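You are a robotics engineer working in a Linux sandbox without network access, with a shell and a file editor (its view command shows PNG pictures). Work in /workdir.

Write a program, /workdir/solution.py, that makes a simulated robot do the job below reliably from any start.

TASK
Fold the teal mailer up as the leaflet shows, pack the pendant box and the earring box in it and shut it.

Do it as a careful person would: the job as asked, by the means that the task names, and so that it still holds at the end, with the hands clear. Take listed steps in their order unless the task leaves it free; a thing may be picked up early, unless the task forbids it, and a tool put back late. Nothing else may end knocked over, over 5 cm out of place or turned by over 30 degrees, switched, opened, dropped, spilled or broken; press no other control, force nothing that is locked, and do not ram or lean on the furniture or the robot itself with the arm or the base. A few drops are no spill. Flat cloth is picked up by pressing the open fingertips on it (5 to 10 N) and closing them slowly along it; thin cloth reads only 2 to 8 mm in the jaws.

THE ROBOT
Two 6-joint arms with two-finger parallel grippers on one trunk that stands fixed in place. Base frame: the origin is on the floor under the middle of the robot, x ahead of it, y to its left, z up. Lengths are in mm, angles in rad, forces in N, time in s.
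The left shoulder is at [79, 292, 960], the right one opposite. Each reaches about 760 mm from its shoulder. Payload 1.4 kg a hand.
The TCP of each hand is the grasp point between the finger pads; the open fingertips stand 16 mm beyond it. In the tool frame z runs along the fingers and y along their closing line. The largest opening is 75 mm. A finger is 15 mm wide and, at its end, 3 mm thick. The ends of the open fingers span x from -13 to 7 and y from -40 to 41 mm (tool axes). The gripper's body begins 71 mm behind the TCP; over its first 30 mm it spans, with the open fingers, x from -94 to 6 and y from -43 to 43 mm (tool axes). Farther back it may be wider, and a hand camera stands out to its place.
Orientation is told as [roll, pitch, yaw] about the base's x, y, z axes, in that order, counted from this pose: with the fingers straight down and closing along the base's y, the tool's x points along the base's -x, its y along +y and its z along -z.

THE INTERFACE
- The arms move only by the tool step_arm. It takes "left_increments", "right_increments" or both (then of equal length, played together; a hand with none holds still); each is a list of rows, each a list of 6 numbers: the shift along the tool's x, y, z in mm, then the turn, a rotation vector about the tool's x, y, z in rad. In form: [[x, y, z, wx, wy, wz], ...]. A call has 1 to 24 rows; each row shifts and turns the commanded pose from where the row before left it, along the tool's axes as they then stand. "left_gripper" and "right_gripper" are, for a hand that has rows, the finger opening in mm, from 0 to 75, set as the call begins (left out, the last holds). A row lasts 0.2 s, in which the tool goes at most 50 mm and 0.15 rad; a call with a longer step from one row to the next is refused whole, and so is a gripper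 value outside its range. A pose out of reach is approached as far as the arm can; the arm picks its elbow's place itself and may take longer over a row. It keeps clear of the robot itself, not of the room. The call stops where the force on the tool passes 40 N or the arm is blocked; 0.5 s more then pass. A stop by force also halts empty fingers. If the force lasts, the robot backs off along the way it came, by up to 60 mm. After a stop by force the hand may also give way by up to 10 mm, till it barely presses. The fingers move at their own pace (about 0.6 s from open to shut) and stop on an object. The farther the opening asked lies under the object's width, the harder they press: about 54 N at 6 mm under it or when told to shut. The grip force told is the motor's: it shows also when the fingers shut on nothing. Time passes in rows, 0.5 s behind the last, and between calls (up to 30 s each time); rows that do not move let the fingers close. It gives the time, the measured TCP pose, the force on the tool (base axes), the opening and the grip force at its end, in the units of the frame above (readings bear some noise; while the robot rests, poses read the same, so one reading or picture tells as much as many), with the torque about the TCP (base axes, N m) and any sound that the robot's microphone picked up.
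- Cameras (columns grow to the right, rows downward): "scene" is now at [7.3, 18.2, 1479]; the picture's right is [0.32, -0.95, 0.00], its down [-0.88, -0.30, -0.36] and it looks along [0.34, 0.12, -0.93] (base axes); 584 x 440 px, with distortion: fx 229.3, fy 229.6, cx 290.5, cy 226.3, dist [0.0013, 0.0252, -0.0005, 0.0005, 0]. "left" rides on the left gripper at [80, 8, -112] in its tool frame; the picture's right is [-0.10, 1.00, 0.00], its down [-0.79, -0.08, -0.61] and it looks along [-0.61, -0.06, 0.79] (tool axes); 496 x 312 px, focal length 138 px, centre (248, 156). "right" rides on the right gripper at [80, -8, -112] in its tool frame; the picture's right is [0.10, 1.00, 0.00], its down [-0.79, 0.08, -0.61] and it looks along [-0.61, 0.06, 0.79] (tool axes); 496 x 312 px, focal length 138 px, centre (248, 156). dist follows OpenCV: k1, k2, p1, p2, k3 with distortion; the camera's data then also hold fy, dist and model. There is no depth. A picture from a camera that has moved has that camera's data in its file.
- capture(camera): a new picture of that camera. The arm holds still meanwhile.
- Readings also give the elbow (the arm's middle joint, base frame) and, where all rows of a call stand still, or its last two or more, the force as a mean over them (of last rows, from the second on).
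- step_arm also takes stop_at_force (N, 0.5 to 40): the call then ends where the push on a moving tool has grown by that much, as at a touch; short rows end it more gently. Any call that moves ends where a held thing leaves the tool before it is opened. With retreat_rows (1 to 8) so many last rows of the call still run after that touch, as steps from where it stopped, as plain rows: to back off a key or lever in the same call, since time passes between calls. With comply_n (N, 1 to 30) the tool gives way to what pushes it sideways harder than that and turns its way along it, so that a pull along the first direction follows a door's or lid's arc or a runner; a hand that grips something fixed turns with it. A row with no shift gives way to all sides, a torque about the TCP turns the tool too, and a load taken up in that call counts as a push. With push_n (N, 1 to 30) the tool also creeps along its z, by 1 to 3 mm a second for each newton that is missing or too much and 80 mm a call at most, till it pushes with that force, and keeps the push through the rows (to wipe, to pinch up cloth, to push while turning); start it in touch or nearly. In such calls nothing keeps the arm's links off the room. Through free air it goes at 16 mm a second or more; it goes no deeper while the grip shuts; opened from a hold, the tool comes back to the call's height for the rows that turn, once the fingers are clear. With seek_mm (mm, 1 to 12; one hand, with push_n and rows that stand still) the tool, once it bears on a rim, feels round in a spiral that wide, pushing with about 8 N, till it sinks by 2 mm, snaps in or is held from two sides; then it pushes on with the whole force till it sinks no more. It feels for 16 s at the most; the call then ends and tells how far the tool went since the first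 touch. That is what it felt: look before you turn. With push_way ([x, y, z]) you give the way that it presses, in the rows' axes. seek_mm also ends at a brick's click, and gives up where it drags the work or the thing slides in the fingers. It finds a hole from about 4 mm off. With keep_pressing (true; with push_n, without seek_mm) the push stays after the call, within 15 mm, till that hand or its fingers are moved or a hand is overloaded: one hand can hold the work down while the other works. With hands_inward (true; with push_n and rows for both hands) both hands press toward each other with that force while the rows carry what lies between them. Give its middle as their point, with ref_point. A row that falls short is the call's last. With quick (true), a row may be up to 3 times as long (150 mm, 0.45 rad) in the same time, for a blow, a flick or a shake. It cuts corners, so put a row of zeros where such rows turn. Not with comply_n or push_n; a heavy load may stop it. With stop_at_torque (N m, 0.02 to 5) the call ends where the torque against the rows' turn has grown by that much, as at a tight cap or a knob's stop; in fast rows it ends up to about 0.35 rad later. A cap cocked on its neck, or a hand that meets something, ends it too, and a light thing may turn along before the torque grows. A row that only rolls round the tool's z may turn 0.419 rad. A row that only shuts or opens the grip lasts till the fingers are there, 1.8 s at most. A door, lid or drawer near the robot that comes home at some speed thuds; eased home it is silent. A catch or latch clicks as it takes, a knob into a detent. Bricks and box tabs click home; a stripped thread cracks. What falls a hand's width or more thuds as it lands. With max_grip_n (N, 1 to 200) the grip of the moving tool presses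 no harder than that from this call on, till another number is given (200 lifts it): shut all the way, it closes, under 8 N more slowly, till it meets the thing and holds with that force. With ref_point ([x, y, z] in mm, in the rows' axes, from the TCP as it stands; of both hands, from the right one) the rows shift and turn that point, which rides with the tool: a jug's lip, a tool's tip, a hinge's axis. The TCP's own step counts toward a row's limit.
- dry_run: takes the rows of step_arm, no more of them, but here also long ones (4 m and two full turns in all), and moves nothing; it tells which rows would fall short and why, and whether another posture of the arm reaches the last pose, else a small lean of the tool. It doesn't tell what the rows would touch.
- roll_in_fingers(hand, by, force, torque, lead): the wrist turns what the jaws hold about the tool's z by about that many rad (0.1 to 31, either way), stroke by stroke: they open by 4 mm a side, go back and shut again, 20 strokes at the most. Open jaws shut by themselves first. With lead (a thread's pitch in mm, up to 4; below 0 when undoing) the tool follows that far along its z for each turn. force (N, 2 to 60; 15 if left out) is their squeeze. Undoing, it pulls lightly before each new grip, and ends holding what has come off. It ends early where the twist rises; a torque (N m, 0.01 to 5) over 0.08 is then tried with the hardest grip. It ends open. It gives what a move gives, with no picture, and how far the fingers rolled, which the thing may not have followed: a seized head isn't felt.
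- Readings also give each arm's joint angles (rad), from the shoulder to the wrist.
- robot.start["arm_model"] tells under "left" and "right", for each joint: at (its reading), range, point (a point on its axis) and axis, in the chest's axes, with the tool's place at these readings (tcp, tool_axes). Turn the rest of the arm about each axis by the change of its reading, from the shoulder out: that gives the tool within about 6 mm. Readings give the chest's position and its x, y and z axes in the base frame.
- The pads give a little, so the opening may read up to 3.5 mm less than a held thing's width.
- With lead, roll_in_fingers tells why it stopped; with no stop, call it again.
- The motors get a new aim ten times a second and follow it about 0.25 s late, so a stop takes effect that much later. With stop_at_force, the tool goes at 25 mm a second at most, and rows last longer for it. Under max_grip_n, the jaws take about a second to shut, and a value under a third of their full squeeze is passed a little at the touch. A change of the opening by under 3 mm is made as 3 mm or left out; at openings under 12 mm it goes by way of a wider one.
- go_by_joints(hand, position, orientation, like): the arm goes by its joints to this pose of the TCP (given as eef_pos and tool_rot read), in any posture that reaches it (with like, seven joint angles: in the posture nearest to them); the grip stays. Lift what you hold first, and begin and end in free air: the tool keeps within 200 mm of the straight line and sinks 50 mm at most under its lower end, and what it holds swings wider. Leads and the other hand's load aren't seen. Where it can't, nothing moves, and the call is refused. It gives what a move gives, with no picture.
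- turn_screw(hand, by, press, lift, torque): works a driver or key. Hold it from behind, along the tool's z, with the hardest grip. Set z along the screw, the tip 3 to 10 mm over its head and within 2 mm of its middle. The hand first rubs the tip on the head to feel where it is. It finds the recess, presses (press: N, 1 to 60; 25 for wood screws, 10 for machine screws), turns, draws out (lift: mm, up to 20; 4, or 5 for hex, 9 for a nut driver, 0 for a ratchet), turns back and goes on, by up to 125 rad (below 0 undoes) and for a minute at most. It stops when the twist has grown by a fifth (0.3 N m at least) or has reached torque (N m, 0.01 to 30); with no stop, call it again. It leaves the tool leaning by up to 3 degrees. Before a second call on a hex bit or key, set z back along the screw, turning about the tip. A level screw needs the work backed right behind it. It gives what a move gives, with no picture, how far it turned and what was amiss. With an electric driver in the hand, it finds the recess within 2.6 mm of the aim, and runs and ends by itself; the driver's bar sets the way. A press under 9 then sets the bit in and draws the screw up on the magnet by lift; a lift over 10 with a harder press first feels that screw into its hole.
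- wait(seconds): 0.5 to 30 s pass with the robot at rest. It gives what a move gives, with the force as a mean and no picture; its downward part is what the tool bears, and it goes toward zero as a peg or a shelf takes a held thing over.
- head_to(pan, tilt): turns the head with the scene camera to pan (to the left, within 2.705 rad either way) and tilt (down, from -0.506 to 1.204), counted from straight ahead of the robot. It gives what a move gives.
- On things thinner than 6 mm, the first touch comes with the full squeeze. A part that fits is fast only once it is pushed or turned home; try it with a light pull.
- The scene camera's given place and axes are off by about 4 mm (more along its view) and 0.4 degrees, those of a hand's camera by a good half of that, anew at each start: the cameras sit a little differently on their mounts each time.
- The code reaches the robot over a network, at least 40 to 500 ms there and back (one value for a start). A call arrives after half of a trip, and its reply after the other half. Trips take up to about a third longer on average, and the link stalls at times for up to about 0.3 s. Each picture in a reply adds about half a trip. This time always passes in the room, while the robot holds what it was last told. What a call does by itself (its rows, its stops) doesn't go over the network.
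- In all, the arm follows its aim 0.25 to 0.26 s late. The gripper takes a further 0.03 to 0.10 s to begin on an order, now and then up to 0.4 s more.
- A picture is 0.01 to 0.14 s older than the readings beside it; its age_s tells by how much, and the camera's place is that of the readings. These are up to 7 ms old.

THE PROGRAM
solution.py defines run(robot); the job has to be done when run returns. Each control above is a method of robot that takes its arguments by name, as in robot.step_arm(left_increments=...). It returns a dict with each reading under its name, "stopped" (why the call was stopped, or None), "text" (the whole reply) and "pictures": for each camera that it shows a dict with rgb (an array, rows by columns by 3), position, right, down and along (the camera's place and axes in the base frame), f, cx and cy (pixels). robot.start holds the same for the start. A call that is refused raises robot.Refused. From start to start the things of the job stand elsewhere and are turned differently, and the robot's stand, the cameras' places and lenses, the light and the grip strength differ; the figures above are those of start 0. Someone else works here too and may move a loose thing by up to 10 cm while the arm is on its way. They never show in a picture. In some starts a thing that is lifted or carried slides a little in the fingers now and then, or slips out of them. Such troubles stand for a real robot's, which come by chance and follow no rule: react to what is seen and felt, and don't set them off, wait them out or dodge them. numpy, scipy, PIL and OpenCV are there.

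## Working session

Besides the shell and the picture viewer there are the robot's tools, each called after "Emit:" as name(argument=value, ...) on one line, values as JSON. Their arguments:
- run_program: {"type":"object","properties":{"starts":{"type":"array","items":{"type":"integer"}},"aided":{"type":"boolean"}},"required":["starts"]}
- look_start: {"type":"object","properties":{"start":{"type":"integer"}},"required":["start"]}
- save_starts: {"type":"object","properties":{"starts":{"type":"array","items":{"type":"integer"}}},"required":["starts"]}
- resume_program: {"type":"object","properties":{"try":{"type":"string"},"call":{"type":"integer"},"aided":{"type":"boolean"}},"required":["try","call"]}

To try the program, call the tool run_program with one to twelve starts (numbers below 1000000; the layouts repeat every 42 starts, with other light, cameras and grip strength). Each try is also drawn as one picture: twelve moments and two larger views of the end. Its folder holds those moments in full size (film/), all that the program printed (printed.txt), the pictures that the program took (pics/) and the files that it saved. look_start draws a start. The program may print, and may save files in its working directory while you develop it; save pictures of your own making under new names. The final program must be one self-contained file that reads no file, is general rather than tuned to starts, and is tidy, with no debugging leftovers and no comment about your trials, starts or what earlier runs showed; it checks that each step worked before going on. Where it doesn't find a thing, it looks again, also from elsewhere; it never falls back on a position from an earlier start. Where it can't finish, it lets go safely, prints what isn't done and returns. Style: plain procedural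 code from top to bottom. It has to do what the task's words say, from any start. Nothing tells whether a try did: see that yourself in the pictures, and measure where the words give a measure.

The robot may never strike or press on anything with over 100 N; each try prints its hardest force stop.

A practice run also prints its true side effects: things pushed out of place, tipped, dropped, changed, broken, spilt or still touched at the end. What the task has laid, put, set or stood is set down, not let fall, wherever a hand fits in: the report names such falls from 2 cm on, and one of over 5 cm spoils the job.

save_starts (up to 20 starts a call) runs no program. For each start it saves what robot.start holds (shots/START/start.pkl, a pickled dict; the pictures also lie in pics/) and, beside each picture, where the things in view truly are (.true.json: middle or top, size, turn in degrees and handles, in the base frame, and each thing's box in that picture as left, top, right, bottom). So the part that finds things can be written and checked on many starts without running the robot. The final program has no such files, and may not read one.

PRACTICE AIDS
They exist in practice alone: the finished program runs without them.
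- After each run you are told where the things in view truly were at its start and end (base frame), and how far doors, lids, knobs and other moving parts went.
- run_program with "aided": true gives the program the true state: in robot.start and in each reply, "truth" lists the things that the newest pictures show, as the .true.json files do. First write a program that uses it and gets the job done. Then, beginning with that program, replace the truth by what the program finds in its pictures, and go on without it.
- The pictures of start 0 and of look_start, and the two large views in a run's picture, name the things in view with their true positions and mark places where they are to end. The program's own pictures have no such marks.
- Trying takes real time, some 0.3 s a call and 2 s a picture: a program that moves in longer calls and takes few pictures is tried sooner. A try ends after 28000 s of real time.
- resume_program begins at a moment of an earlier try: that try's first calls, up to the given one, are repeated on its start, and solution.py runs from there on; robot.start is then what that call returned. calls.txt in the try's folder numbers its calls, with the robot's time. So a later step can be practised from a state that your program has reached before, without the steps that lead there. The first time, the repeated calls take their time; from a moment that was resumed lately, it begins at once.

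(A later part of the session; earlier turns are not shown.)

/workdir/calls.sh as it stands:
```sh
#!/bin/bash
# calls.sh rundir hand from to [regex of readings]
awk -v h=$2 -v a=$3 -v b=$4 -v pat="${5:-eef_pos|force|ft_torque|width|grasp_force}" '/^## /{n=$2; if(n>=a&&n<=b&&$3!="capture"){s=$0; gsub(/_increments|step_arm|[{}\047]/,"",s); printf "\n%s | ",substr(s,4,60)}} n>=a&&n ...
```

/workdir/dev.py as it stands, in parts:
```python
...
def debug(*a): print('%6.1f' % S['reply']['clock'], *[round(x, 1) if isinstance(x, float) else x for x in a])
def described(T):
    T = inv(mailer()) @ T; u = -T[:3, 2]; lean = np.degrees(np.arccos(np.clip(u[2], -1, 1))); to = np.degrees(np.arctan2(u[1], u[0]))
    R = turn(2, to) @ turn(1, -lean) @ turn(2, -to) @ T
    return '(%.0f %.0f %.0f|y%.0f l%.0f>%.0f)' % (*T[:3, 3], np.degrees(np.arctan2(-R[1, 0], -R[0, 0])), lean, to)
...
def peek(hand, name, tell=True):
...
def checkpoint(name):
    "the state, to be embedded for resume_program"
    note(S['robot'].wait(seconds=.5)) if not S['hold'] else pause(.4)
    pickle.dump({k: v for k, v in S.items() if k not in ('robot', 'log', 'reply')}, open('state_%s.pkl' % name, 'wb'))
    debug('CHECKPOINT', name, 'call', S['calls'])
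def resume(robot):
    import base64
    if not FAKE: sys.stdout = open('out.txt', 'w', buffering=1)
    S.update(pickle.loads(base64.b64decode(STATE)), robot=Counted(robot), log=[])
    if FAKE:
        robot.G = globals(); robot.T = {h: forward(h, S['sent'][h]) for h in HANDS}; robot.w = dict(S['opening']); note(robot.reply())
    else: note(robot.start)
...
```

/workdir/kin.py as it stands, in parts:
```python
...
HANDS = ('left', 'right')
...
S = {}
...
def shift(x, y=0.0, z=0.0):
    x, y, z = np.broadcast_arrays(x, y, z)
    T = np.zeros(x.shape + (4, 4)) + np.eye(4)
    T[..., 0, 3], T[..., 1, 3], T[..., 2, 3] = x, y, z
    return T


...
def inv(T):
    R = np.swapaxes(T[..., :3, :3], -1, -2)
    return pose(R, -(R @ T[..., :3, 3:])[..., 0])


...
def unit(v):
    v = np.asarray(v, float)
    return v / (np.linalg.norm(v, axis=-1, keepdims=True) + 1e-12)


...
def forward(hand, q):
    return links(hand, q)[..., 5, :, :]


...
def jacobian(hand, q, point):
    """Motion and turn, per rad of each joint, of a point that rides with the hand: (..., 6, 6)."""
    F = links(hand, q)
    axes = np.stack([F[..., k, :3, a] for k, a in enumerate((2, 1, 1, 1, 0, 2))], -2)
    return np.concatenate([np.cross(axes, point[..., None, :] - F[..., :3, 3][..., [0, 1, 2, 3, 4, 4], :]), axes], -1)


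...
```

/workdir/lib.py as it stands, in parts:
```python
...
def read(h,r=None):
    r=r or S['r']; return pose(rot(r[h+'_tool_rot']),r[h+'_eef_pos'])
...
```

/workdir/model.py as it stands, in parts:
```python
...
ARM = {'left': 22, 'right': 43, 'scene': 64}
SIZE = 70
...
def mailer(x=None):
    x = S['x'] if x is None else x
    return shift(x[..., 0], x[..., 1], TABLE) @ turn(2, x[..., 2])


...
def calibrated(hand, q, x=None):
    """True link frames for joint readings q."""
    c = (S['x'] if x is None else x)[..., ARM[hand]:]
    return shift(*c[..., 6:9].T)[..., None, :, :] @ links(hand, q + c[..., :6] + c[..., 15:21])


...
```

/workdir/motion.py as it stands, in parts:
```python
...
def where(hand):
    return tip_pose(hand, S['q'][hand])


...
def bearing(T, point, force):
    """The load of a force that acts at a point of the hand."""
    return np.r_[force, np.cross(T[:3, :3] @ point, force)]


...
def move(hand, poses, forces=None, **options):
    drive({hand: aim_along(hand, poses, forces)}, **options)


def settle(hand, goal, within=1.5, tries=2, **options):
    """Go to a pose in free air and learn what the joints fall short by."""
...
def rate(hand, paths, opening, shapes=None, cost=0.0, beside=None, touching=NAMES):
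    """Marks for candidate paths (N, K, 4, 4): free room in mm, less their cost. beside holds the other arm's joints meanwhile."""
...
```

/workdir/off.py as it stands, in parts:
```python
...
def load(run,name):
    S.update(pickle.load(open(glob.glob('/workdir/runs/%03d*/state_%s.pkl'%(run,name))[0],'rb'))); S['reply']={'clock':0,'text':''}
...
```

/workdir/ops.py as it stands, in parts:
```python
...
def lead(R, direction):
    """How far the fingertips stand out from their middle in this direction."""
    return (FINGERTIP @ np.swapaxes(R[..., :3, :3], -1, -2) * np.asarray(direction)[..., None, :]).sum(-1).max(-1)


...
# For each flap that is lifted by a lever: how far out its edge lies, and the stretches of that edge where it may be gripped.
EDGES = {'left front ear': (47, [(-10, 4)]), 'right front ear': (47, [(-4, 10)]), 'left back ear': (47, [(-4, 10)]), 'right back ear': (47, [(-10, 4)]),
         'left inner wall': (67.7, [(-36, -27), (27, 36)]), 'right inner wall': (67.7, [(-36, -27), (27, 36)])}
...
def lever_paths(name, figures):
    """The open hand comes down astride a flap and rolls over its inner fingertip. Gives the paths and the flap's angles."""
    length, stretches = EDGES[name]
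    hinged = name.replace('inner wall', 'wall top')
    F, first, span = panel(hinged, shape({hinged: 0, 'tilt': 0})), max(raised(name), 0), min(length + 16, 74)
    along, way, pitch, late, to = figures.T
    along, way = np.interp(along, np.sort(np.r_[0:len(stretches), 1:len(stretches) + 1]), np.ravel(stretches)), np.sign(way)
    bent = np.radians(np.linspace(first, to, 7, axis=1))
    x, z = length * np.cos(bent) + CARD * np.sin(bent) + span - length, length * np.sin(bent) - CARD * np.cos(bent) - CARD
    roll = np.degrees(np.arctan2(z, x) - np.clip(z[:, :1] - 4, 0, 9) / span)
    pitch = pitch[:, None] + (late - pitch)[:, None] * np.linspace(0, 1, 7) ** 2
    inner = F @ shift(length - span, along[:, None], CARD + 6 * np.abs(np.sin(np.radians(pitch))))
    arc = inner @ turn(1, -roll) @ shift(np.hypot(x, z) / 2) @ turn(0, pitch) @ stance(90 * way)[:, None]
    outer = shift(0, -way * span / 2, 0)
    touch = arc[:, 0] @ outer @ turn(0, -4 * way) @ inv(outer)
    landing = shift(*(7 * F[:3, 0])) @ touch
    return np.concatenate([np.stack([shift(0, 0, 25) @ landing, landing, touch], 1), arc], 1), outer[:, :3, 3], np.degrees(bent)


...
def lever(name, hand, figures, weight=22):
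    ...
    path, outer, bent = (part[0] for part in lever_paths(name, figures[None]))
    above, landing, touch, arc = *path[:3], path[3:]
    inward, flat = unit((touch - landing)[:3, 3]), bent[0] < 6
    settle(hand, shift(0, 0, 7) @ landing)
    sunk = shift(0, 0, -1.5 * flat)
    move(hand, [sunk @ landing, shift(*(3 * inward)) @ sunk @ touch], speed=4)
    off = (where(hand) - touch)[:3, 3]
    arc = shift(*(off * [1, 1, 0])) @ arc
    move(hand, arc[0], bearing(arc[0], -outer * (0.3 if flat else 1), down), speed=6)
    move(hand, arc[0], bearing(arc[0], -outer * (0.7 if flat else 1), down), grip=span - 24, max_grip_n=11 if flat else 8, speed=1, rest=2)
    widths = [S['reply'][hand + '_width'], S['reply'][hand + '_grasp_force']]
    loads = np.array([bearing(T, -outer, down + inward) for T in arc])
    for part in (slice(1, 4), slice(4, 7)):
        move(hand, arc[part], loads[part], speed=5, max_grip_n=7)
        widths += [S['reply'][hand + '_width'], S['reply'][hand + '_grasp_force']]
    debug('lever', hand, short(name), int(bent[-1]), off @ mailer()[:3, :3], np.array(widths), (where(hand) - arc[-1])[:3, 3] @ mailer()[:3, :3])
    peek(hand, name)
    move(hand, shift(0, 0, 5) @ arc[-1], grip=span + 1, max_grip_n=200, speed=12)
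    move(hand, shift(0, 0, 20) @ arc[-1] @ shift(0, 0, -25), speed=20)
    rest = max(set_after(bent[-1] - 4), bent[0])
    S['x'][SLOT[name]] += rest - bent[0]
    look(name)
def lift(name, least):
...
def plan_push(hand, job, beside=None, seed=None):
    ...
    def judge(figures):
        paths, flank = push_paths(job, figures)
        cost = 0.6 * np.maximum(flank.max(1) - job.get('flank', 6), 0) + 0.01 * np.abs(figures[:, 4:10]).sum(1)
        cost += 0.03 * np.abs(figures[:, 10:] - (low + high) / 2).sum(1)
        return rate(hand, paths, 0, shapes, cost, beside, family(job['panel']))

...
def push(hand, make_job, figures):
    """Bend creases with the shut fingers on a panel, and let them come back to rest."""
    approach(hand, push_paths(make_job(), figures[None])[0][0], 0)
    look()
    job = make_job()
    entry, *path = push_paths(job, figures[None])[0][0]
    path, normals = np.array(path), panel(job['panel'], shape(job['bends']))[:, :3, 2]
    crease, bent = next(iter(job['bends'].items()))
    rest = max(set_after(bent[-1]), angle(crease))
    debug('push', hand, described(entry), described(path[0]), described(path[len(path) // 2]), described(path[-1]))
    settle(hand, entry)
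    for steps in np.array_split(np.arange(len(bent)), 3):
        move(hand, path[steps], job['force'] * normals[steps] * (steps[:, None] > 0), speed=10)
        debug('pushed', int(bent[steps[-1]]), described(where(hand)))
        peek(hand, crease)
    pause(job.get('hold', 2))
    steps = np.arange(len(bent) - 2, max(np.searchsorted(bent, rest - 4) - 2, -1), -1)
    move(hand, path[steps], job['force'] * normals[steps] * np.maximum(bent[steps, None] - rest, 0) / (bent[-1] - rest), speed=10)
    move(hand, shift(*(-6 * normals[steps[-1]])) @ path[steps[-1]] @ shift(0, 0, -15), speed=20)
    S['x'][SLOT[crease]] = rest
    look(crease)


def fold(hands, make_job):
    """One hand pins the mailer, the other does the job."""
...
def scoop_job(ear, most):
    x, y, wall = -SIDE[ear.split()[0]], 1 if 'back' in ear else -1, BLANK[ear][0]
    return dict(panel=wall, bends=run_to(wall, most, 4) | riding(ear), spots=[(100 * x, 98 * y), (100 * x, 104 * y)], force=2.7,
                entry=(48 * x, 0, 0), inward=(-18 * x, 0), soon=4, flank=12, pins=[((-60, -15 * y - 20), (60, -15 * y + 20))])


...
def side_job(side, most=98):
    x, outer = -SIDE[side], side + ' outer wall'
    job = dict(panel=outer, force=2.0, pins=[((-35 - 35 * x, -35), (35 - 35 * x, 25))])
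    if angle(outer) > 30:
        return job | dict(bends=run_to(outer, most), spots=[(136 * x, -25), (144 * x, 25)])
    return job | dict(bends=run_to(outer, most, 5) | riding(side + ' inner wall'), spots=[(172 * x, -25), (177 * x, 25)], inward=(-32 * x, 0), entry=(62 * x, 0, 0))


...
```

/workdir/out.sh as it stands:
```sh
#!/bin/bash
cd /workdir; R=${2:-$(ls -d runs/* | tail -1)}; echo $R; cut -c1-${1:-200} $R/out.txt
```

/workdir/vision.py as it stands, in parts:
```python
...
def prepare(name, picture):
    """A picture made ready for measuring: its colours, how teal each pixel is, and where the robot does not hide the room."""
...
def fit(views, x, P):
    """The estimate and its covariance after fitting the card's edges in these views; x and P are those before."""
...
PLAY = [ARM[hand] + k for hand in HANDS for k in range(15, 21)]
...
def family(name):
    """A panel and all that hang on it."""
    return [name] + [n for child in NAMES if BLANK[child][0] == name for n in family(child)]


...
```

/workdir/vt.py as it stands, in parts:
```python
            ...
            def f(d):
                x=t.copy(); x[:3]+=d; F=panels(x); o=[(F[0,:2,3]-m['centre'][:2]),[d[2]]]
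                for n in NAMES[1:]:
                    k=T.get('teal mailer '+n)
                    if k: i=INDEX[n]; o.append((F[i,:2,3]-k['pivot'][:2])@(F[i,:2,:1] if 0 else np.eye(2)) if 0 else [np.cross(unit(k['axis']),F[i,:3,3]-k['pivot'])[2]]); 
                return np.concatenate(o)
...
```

Emit:
run_program(starts=[15], aided=true)

```text
start 15: the program ran to its end; ended at 211 s after 150 calls; force stops 1, the hardest at 44 N; side effects: parcel is still touched; picture: runs/057_start15/film.png
truly, at the start (base frame, mm): teal mailer middle [446.0, 45.0, 741.0], turned -75.0 degrees; pendant box middle [646.0, -106.0, 762.0], turned -159.0 degrees; teal mailer inside top [450.0, 46.0, 743.0], turned -75.0 degrees; earring box middle [674.0, -192.0, 761.0], turned -159.0 degrees; teal mailer left inner wall middle [398.0, 233.0, 741.0], turned to -0.0 degrees (shut 90.0, open 0.0); mailer leaflet middle [601.0, 436.0, 873.0], turned -47.0 degrees; teal mailer left wall top middle [406.0, 200.0, 741.0], turned to -0.0 degrees (shut 90.0, open 0.0); teal mailer left outer wall middle [415.0, 166.0, 741.0], turned to -0.0 degrees (shut 90.0, open 0.0); teal mailer left front ear middle [339.0, 133.0, 741.0], turned to -0.0 degrees (shut 90.0, open 0.0); teal mailer left back ear middle [497.0, 175.0, 741.0], turned to 0.0 degrees (shut 90.0, open 0.0)
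truly, at the end (base frame, mm): teal mailer middle [422.0, 65.0, 741.0], turned -76.0 degrees; pendant box middle [646.0, -106.0, 762.0], turned -159.0 degrees; teal mailer inside top [426.0, 66.0, 743.0], turned -76.0 degrees; earring box middle [674.0, -192.0, 761.0], turned -159.0 degrees; teal mailer right front ear middle [371.0, -63.0, 748.0], turned to 15.2 degrees (shut 90.0, open 0.0); teal mailer back wall middle [503.0, 86.0, 742.0], turned to 0.1 degrees (shut 90.0, open 0.0); teal mailer front wall middle [342.0, 45.0, 742.0], turned to 1.3 degrees (shut 90.0, open 0.0); teal mailer left outer wall middle [391.0, 186.0, 742.0], turned to 0.6 degrees (shut 90.0, open 0.0); teal mailer right outer wall middle [453.0, -56.0, 742.0], turned to 0.2 degrees (shut 90.0, open 0.0); teal mailer left back ear middle [473.0, 194.0, 748.0], turned to 16.0 degrees (shut 90.0, open 0.0); teal mailer right wall top middle [462.0, -90.0, 742.0], turned to 0.0 degrees (shut 90.0, open 0.0); teal mailer right inner wall middle [469.0, -120.0, 754.0], turned to 23.1 degrees (shut 90.0, open 0.0); teal mailer left front ear middle [315.0, 154.0, 742.0], turned to 0.6 degrees (shut 90.0, open 0.0); teal mailer right back ear middle [529.0, -24.0, 742.0], turned to 0.5 degrees (shut 90.0, open 0.0); teal mailer lid middle [581.0, 106.0, 742.0], turned to -0.0 degrees (shut 90.0, open 0.0); teal mailer left wall top middle [382.0, 220.0, 742.0], turned to 0.6 degrees (shut 90.0, open 0.0)
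truly, parts that move: teal mailer left inner wall turns from 90 (shut) to 0 (open) degrees: -0 at the start, -0 to 47.5 on the way, 18.8 at the end; teal mailer left wall top turns from 90 (shut) to 0 (open) degrees: -0 at the start, -0 to 13 on the way, 0.6 at the end; teal mailer left outer wall turns from 90 (shut) to 0 (open) degrees: -0 at the start, -0.2 to 0.6 on the way, 0.6 at the end; teal mailer left front ear turns from 90 (shut) to 0 (open) degrees: -0 at the start, -0 to 0.6 on the way, 0.6 at the end; teal mailer left back ear turns from 90 (shut) to 0 (open) degrees: 0 at the start, 0 to 42.6 on the way, 16 at the end; teal mailer back wall turns from 90 (shut) to 0 (open) degrees: -0 at the start, -0.1 to 0.1 on the way, 0.1 at the end; teal mailer front wall turns from 90 (shut) to 0 (open) degrees: 0 at the start, 0 to 1.3 on the way, 1.3 at the end; teal mailer left lid wing turns from 90 (shut) to 0 (open) degrees: 0 at the start, 0 to 0.2 on the way, 0.2 at the end
```

```bash
cd /workdir && ./out.sh | tail -n +9
```

```text
  60.8   look 257/265 at 413,63,741,-74 t0  
  84.6 lever right riw 50 [2.5 0.8 0.4] [71.4 10.3 67.5  7.6 50.1  0.1] [-5.5 -1.3 -8.7]
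         peek riw 5
  87.3   look 177/187   WRONG riw 12(5)
 104.8 lever right riw 50 [-3.1  1.8 -0.5] [73.8 10.1 69.4  5.4 56.8  4.2] [-1.2 -1.7 -6.2]
         peek riw 53 at 410,72,742,-75 t0
 107.6   look 158/183 riw 23 at 408,75,742,-75 t0 off [-2.6 -1.5 -0.1] 
 116.5   look 236/245  off [-3.6  1.3 -0.3] 
 129.8 lever left liw 50 [ 4.6  2.3 -0.3] [74.2 13.4 71.   5.  60.5  9.9] [ 2.5  3.7 -4.9]
         peek lwt 2 liw 48 at 411,65,742,-76 t0
 133.1   look 125/162 liw 19 at 415,61,742,-76 t0 off [-7.2  6.7 -0.2] 
 139.0   look 202/211  off [-5.4  2.4  0. ] 
 152.0 lever left lbe 50 [-2.  -3.3 -1.1] [60.6 10.4 57.   9.4 49.3  5.9] [-1.6 -0.9 -4.7]
         peek lbe 43
 154.6   look 168/176 lbe 16 at 416,56,741,-76 t0  
 177.2 lever right rfe 47 [ 3.  -0.4 -1.4] [59.   8.1 55.7  7.9 41.9  0.1] [-1.   0.5 -4.6]
         peek rfe 13
 179.9   look 229/238 at 417,62,742,-77 t0  WRONG rfe 18(13)
 181.5 CHECKPOINT a call 134
 181.5 plan right front wall push 8.2 pin 13.4
 198.6 pin left (-9 17 -1|y121 l27>165)
 206.6 push right (148 -101 5|y17 l38>-51) (100 -101 5|y17 l38>-51) (82 -64 49|y11 l31>-56) (82 -17 37|y22 l38>-45)
 210.9 stopped: stopped in row 6 (right hand): the force on the tool passed its limit at 44 N (the readings are from after the stop); the commanded pose is now the measured one []
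Traceback (most recent call last):
  File "solution.py", line 1379, in run
    try: job(robot)
         ~~~^^^^^^^
  File "solution.py", line 1390, in job
    fold(['right'], lambda: scoop_job('right front ear', 138))
    ~~~~^^^^^^^^^^^^^^^^^^^^^^^^^^^^^^^^^^^^^^^^^^^^^^^^^^^^^^
  File "solution.py", line 1171, in fold
    push(hand, make_job, plan_push(hand, make_job(), S['q'][other(hand)], figures)[1])
    ~~~~^^^^^^^^^^^^^^^^^^^^^^^^^^^^^^^^^^^^^^^^^^^^^^^^^^^^^^^^^^^^^^^^^^^^^^^^^^^^^^
  File "solution.py", line 1153, in push
    move(hand, path[steps], job['force'] * normals[steps] * (steps[:, None] > 0), speed=10)
    ~~~~^^^^^^^^^^^^^^^^^^^^^^^^^^^^^^^^^^^^^^^^^^^^^^^^^^^^^^^^^^^^^^^^^^^^^^^^^^^^^^^^^^^
  File "solution.py", line 434, in move
    drive({hand: aim_along(hand, poses, forces)}, **options)
    ~~~~~^^^^^^^^^^^^^^^^^^^^^^^^^^^^^^^^^^^^^^^^^^^^^^^^^^^
  File "solution.py", line 397, in drive
    raise Trouble('a hand met something' if reply['stopped'] else 'a pose was out of reach')
<run_path>.Trouble: a hand met something
 210.9 END real 219 cpu 36
```

```bash
cd /workdir && ./calls.sh 057_start15 right 140 150 'eef_pos|force|ft_torque|joint angles' | cut -c1-250; ./calls.sh 057_start15 left 138 150 'eef_pos|force' | cut -c1-150 | tail -3; ls runs/057_start15/pics | tail -8 | tr '\n' ' '; ls runs/057_start15/film
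```

```text
140  left: 2  | [310.4, -318.7, 987.9] [1.0, 0.5, 0.2] [-0.04, 0.06, 0.0] [0.04, -0.035, 0.0, 1.82, 1.265, 1.587, -0.641] 
141  left: 1  | [310.4, -318.7, 987.9] [1.2, 0.7, 0.5] [-0.02, 0.0, -0.03] [0.04, -0.035, 0.0, 1.82, 1.265, 1.587, -0.641] 
142  left: 8  | [310.4, -318.7, 987.9] [0.5, 0.6, 1.0] [-0.03, 0.03, -0.04] [0.04, -0.035, 0.0, 1.82, 1.265, 1.587, -0.641] 
143  right_gripper: 0.0, right: 20  | [340.4, -105.3, 761.5] [0.1, 0.0, 1.9] [-0.05, 0.03, 0.07] [0.319, 0.541, 0.0, 2.653, -0.698, 1.229, 1.4] 
147  right: 1  | [344.1, -101.9, 764.4] [-1.1, -0.5, 0.9] [-0.02, -0.03, 0.01] [0.325, 0.543, 0.0, 2.646, -0.71, 1.225, 1.414] 
148  right: 1  | [342.8, -102.0, 763.8] [-1.3, 0.0, 1.9] [0.03, -0.01, 0.05] [0.326, 0.543, 0.0, 2.646, -0.705, 1.225, 1.414] 
149  right: 1  | [340.7, -103.3, 762.2] [1.4, -0.7, 0.2] [-0.01, -0.03, 0.03] [0.326, 0.541, 0.0, 2.653, -0.703, 1.232, 1.419] 
150  right: 10  | [336.7, -76.7, 765.1] [-0.5, -0.2, 1.4] [0.02, 0.0, -0.02] [0.436, 0.543, 0.0, 2.648, -0.74, 1.309, 1.52] stopped in row 6 (right hand): the force on the tool passed its limit at 44 N (the readings are from 
148  right: 1  | [432.7, 81.3, 750.5] [-2.1, 1.0, 27.0] 
149  right: 1  | [432.7, 81.3, 750.5] [-2.8, 0.3, 25.6] 
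150  right: 10  | [436.1, 83.0, 751.6] [-0.1, 3.3, 20.5] stopped in row 6 (right hand): the force on the tool passed its limit at 44 N (the readings a
157_scene.json 157_scene.png 163_left.json 163_left.png 164_right.json 164_right.png 165_scene.json 165_scene.png 00_0s.png
01_22s.png
02_38s.png
03_59s.png
04_73s.png
05_93s.png
06_105s.png
07_125s.png
08_139s.png
09_166s.png
10_191s.png
11_211s.png
```

View /workdir/runs/057_start15/film.png

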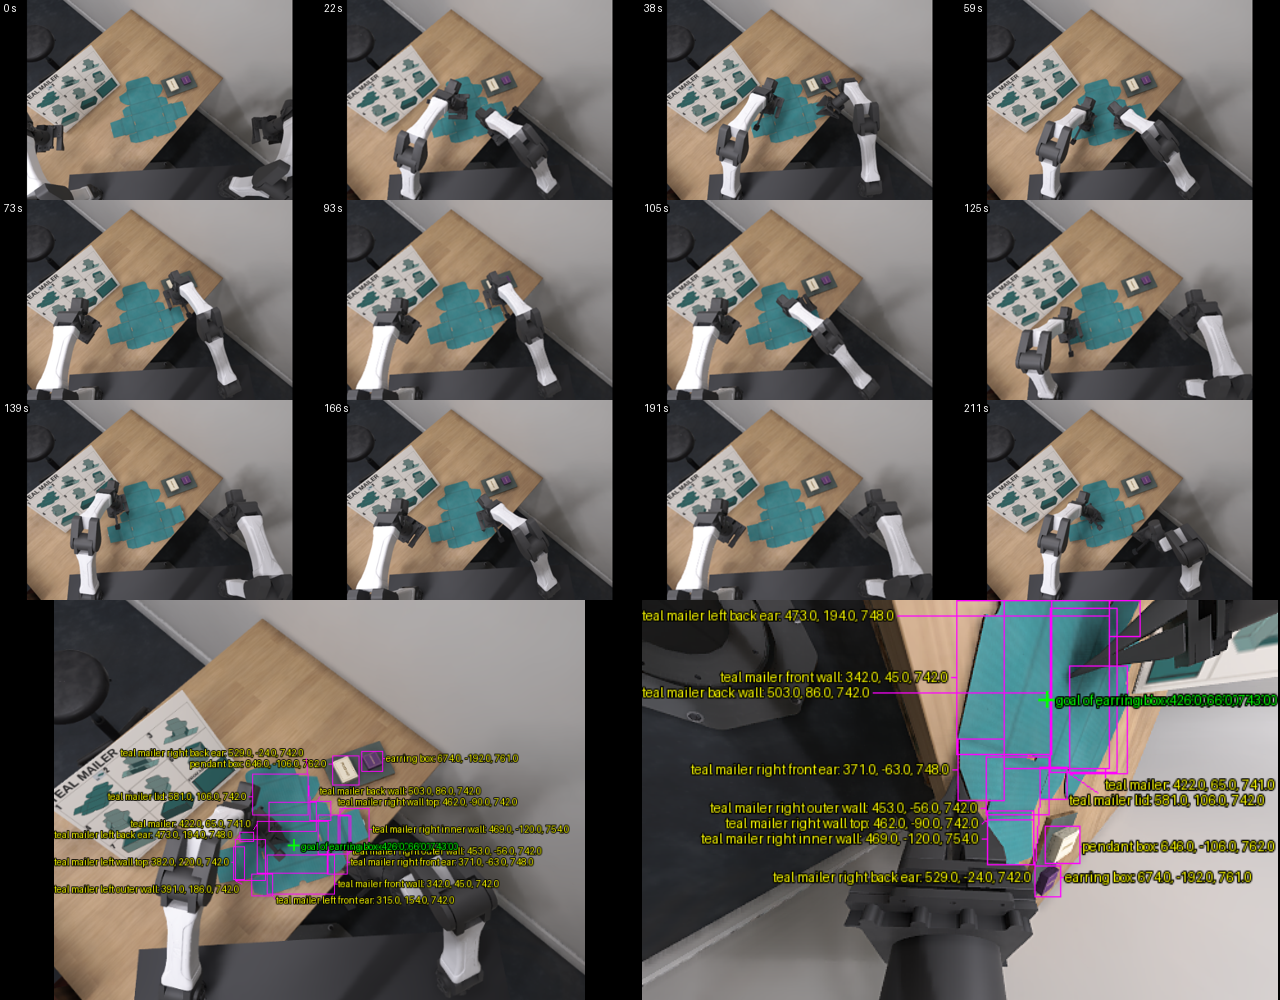

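```bash
cd /workdir
python3 - <<'E'
s=open('ops.py').read()
old=s[s.index("    move(hand, arc[0], bearing(arc[0], -outer * (0.7 if flat"):s.index("    widths = [S['reply']")]
new='''    for grip in EDGES[name][0] - 7 * ('inner' in name) + np.array([3.5, 0.4, -2.7]):
        move(hand, arc[0], bearing(arc[0], -outer * (0.7 if flat else 1), down), grip=grip, max_grip_n=20, speed=3)
        if S['reply'][hand + '_grasp_force'] > 7:
            break
'''
s=s.replace(old,new).replace("speed=5, max_grip_n=7)","speed=6)").replace("min(length + 16, 74)","min(length + 13, 74)")
s=s.replace("EDGES = {","EDGES = {'front wall': (62.5, [(-74, -26), (26, 74)]),\n         ")
s=s.replace("""        return rate(hand, paths, 0, shapes, cost, beside, family(job['panel']))""","""        if 'under' in job:
            back = -paths[:, 1, :3, 2] @ mailer()[:3, :3]
            cost += 0.6 * np.maximum(np.degrees(np.arctan2(back[:, 2], back @ unit(job['entry']))) - job['under'], 0)
            cost += 2 * np.maximum(lead(paths[:, 1], [0, 0, 1]) - 3.2, 0)
        return rate(hand, paths, 0, shapes, cost, beside, family(job['panel']))""")
s=s.replace("soon=4, flank=12,","soon=4, flank=12, under=33,").replace("entry=(62 * x, 0, 0))","entry=(62 * x, 0, 0), under=35)")
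s=s.replace("spots=[(100 * x, 98 * y), (100 * x, 104 * y)]","spots=[(100 * x, 90 * y), (100 * x, 93 * y)]").replace("inward=(-18 * x, 0), soon=4","inward=(-18 * x, 8 * y), soon=4")
s=s.replace("    settle(hand, entry)\n","    settle(hand, shift(0, 0, 3) @ entry)\n    move(hand, [entry, path[0]], speed=7)\n    debug('entered', described(where(hand)), S['reply'][hand + '_force'])\n    peek(hand, crease)\n")
open('ops.py','w').write(s)
E
cat > x2.py <<'E'
from dev import *
def job(robot):
    resume(robot)
    lift('front wall', 13)
    fold(['left'], lambda: scoop_job('left back ear', 105))
    checkpoint('b')
    fold(['left'], back_job)
    checkpoint('c')
E
python3 embed.py 57 a; ./mk.sh kin.py model.py motion.py vision.py ops.py dev.py state.py x2.py; python3 fake.py 15 2>&1 | grep -v pushed | cut -c1-190
```

```text
057_start15 call 134
  18.6 lever left fw 49 [ 0.   3.  -1.5] [59.8  0.  59.8  0.  59.8  0. ] [ 0. -0.  0.]
  22.0 plan left back wall push 4.7 pin 13.8
  34.8 pin right (0 -21 4|y-160 l18>-85)
  38.7 push left (-148 92 5|y101 l62>-166) (-100 92 5|y101 l62>-166) (-82 81 40|y92 l73>172) (-82 46 50|y97 l63>164)
  41.9 entered (-100 92 5|y101 l62>-166) [0, 0, 0]
  54.0 CHECKPOINT b call 160
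  54.0 plan left lid push 5.9 pin 12.6
  64.9 pin right (140 -9 5|y76 l35>-11)
  68.8 push left (-18 124 79|y106 l86>168) (-18 114 86|y106 l86>168) (-18 26 103|y68 l62>162) (-18 -32 64|y49 l48>151)
  71.0 entered (-18 114 86|y106 l86>168) [0, 0, 0]
  86.1 CHECKPOINT c call 175
  86.1 END real 21 cpu 21
calls 41 cpu 21
```

Emit:
resume_program(try="057_start15", call=134, aided=true)

```text
start 15: the program ran to its end; ended at 250 s after 48 calls; force stops 0; side effects: parcel is still touched; picture: runs/058_start15/film.png
truly, at the start (base frame, mm): teal mailer middle [446.0, 45.0, 741.0], turned -75.0 degrees; pendant box middle [646.0, -106.0, 762.0], turned -159.0 degrees; teal mailer inside top [450.0, 46.0, 743.0], turned -75.0 degrees; earring box middle [674.0, -192.0, 761.0], turned -159.0 degrees; teal mailer left inner wall middle [398.0, 233.0, 741.0], turned to -0.0 degrees (shut 90.0, open 0.0); mailer leaflet middle [601.0, 436.0, 873.0], turned -47.0 degrees; teal mailer left wall top middle [406.0, 200.0, 741.0], turned to -0.0 degrees (shut 90.0, open 0.0); teal mailer left outer wall middle [415.0, 166.0, 741.0], turned to -0.0 degrees (shut 90.0, open 0.0); teal mailer left front ear middle [339.0, 133.0, 741.0], turned to -0.0 degrees (shut 90.0, open 0.0); teal mailer left back ear middle [497.0, 175.0, 741.0], turned to 0.0 degrees (shut 90.0, open 0.0)
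truly, at the end (base frame, mm): teal mailer middle [414.0, 53.0, 741.0], turned -81.0 degrees; pendant box middle [646.0, -106.0, 762.0], turned -159.0 degrees; teal mailer inside top [418.0, 54.0, 743.0], turned -81.0 degrees; earring box middle [674.0, -192.0, 761.0], turned -159.0 degrees; teal mailer left back ear middle [477.0, 173.0, 756.0], turned to 37.6 degrees (shut 90.0, open 0.0); teal mailer front wall middle [334.0, 40.0, 750.0], turned to 14.9 degrees (shut 90.0, open 0.0); teal mailer left lid wing middle [559.0, 184.0, 742.0], turned to 0.1 degrees (shut 90.0, open 0.0); teal mailer left outer wall middle [394.0, 177.0, 742.0], turned to 0.4 degrees (shut 90.0, open 0.0); teal mailer left wall top middle [388.0, 211.0, 742.0], turned to 0.6 degrees (shut 90.0, open 0.0); teal mailer back wall middle [496.0, 67.0, 742.0], turned to 0.7 degrees (shut 90.0, open 0.0); teal mailer left inner wall middle [383.0, 243.0, 752.0], turned to 18.7 degrees (shut 90.0, open 0.0); teal mailer right front ear middle [354.0, -70.0, 754.0], turned to 13.2 degrees (shut 90.0, open 0.0); teal mailer left front ear middle [316.0, 151.0, 749.0], turned to 0.1 degrees (shut 90.0, open 0.0); teal mailer right outer wall middle [435.0, -70.0, 742.0], turned to 0.3 degrees (shut 90.0, open 0.0); teal mailer lid middle [576.0, 81.0, 742.0], turned to -1.1 degrees (shut 90.0, open 0.0); teal mailer right back ear middle [513.0, -44.0, 742.0], turned to 0.3 degrees (shut 90.0, open 0.0)
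truly, parts that move: teal mailer left inner wall turns from 90 (shut) to 0 (open) degrees: -0 at the start, -0 to 47.5 on the way, 18.7 at the end; teal mailer left wall top turns from 90 (shut) to 0 (open) degrees: -0 at the start, -0 to 13 on the way, 0.6 at the end; teal mailer left outer wall turns from 90 (shut) to 0 (open) degrees: -0 at the start, -0.2 to 0.5 on the way, 0.4 at the end; teal mailer left front ear turns from 90 (shut) to 0 (open) degrees: -0 at the start, -0 to 0.2 on the way, 0.1 at the end; teal mailer left back ear turns from 90 (shut) to 0 (open) degrees: 0 at the start, 0 to 84.2 on the way, 37.6 at the end; teal mailer back wall turns from 90 (shut) to 0 (open) degrees: -0 at the start, -0.1 to 8.3 on the way, 0.7 at the end; teal mailer front wall turns from 90 (shut) to 0 (open) degrees: 0 at the start, 0 to 22.1 on the way, 14.9 at the end; teal mailer left lid wing turns from 90 (shut) to 0 (open) degrees: 0 at the start, 0 to 0.2 on the way, 0.1 at the end
```

```bash
cd /workdir && ./out.sh
```

```text
runs/058_start15
 190.6   look 213/223   WRONG rfe 18(13)
 202.1 lever left fw 49 [-1.8 -3.6  0.1] [68.6 17.1 67.4  9.6 64.2  0.1] [ 3.9  3.7 -3.7]
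         peek fw 15
 205.1 plan left back wall push 5.2 pin 13.5
 225.0 pin right (-1 -28 -3|y-150 l25>-78)
 232.1 push left (-148 93 5|y88 l63>180) (-100 93 5|y88 l63>180) (-82 83 40|y101 l74>-171) (-82 46 51|y80 l70>174)
 237.2 entered (-101 91 2|y87 l62>179) [1.7, 1.9, -1.9]
         peek lbe 36
 238.9 pushed 32 (-86 90 10|y100 l69>-172)
         peek bw 8 at 417,57,743,-78 t2
 240.4 pushed 76 (-85 75 38|y98 l72>-172)
         peek bw 1 lbe 84 at 414,53,741,-81 t0
 242.0 pushed 105 (-81 42 50|y81 l70>174)
         peek lbe 41
 247.9   look 202/222 lbe 38  
 250.5 CHECKPOINT b call 182
 250.5 plan left lid push -44.2 pin 13.3
Traceback (most recent call last):
  File "solution.py", line 1390, in run
    try: job(robot)
         ~~~^^^^^^^
  File "solution.py", line 1401, in job
    fold(['left'], back_job)
    ~~~~^^^^^^^^^^^^^^^^^^^^
  File "solution.py", line 1179, in fold
    raise Trouble('the hands cannot fold the ' + make_job()['panel'])
<run_path>.Trouble: the hands cannot fold the lid
 250.5 END real 81 cpu 20
```

```bash
cd /workdir
cat > tmp/flex.py <<'E'
import sys; sys.path.insert(0,'/workdir')
from vt import *
import vision
rows=[]
for d in sys.argv[1:]:
    L=pickle.load(open(glob.glob('/workdir/runs/%s*/log.pkl'%d)[0],'rb'))
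    for i,e in enumerate(L):
        if e['tag']!='pic' or e['cam']!='left' or i+3>=len(L) or L[i+3]['tag']!='estimate' or L[i+1].get('cam')!='right': continue
        r=e['r']; loaded=[h for h in HANDS if np.linalg.norm(r[h+'_force'])>14]
        if len(loaded)!=1: continue
        h=loaded[0]; x=L[i+3]['x'].copy(); x[PLAY]=0; S['x']=x; S['seat']=e['seat']; S['reply']=r; S['q']=dict(e['q'])
        views=[prepare(f['cam'],f['pic']) for f in L[i:i+3]]
        sd=np.full(SIZE,.02); sd[:3]=3,3,1; sd[3:22]=1; sd[PLAY]=np.tile([.15,.25,.3,.45,.35,.35],2); sd[ARM[h]+15:ARM[h]+21]=.4,.6,.6,2.5,2.5,2.5
        y,P,seen,m=fit(views,x,np.diag(sd**2))
        q=S['q'][h]; J=jacobian(h,q,forward(h,q)[:3,3]); tau=J@np.r_[r[h+'_force'],1000*np.array(r[h+'_ft_torque'])]/1000
        print(d,h,'%d/%d'%(m.sum(),seen.sum()),'tau',tau.round(1),'play',y[ARM[h]+15:ARM[h]+21],'sd',np.sqrt(np.diag(P))[ARM[h]+18:ARM[h]+21],'tip',(inv(mailer(y))@calibrated(h,q,y)[5]@shift(0,0,16))[2,3].round(1))
E
python3 tmp/flex.py 057 058
```

```text
057 left 224/231 tau [-0.1 -9.9 -4.1  0.6  2.7 -0.1] play [-0.1 -0.2  0.  -0.1  0.6 -0.2] sd [0.6 0.4 0.4] tip 3.2
058 right 187/194 tau [ -0.9 -10.9  -7.7  -3.1   1.8  -0.6] play [-0.1 -0.1 -0.2 -0.7  1.6 -0.3] sd [0.8 0.6 0.4] tip 3.9
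058 right 211/222 tau [ -0.5 -10.9  -6.5  -2.2   1.9  -0.4] play [-0.  -0.2 -0.2 -1.1  1.3 -0.1] sd [0.8 0.6 0.4] tip 2.7
```

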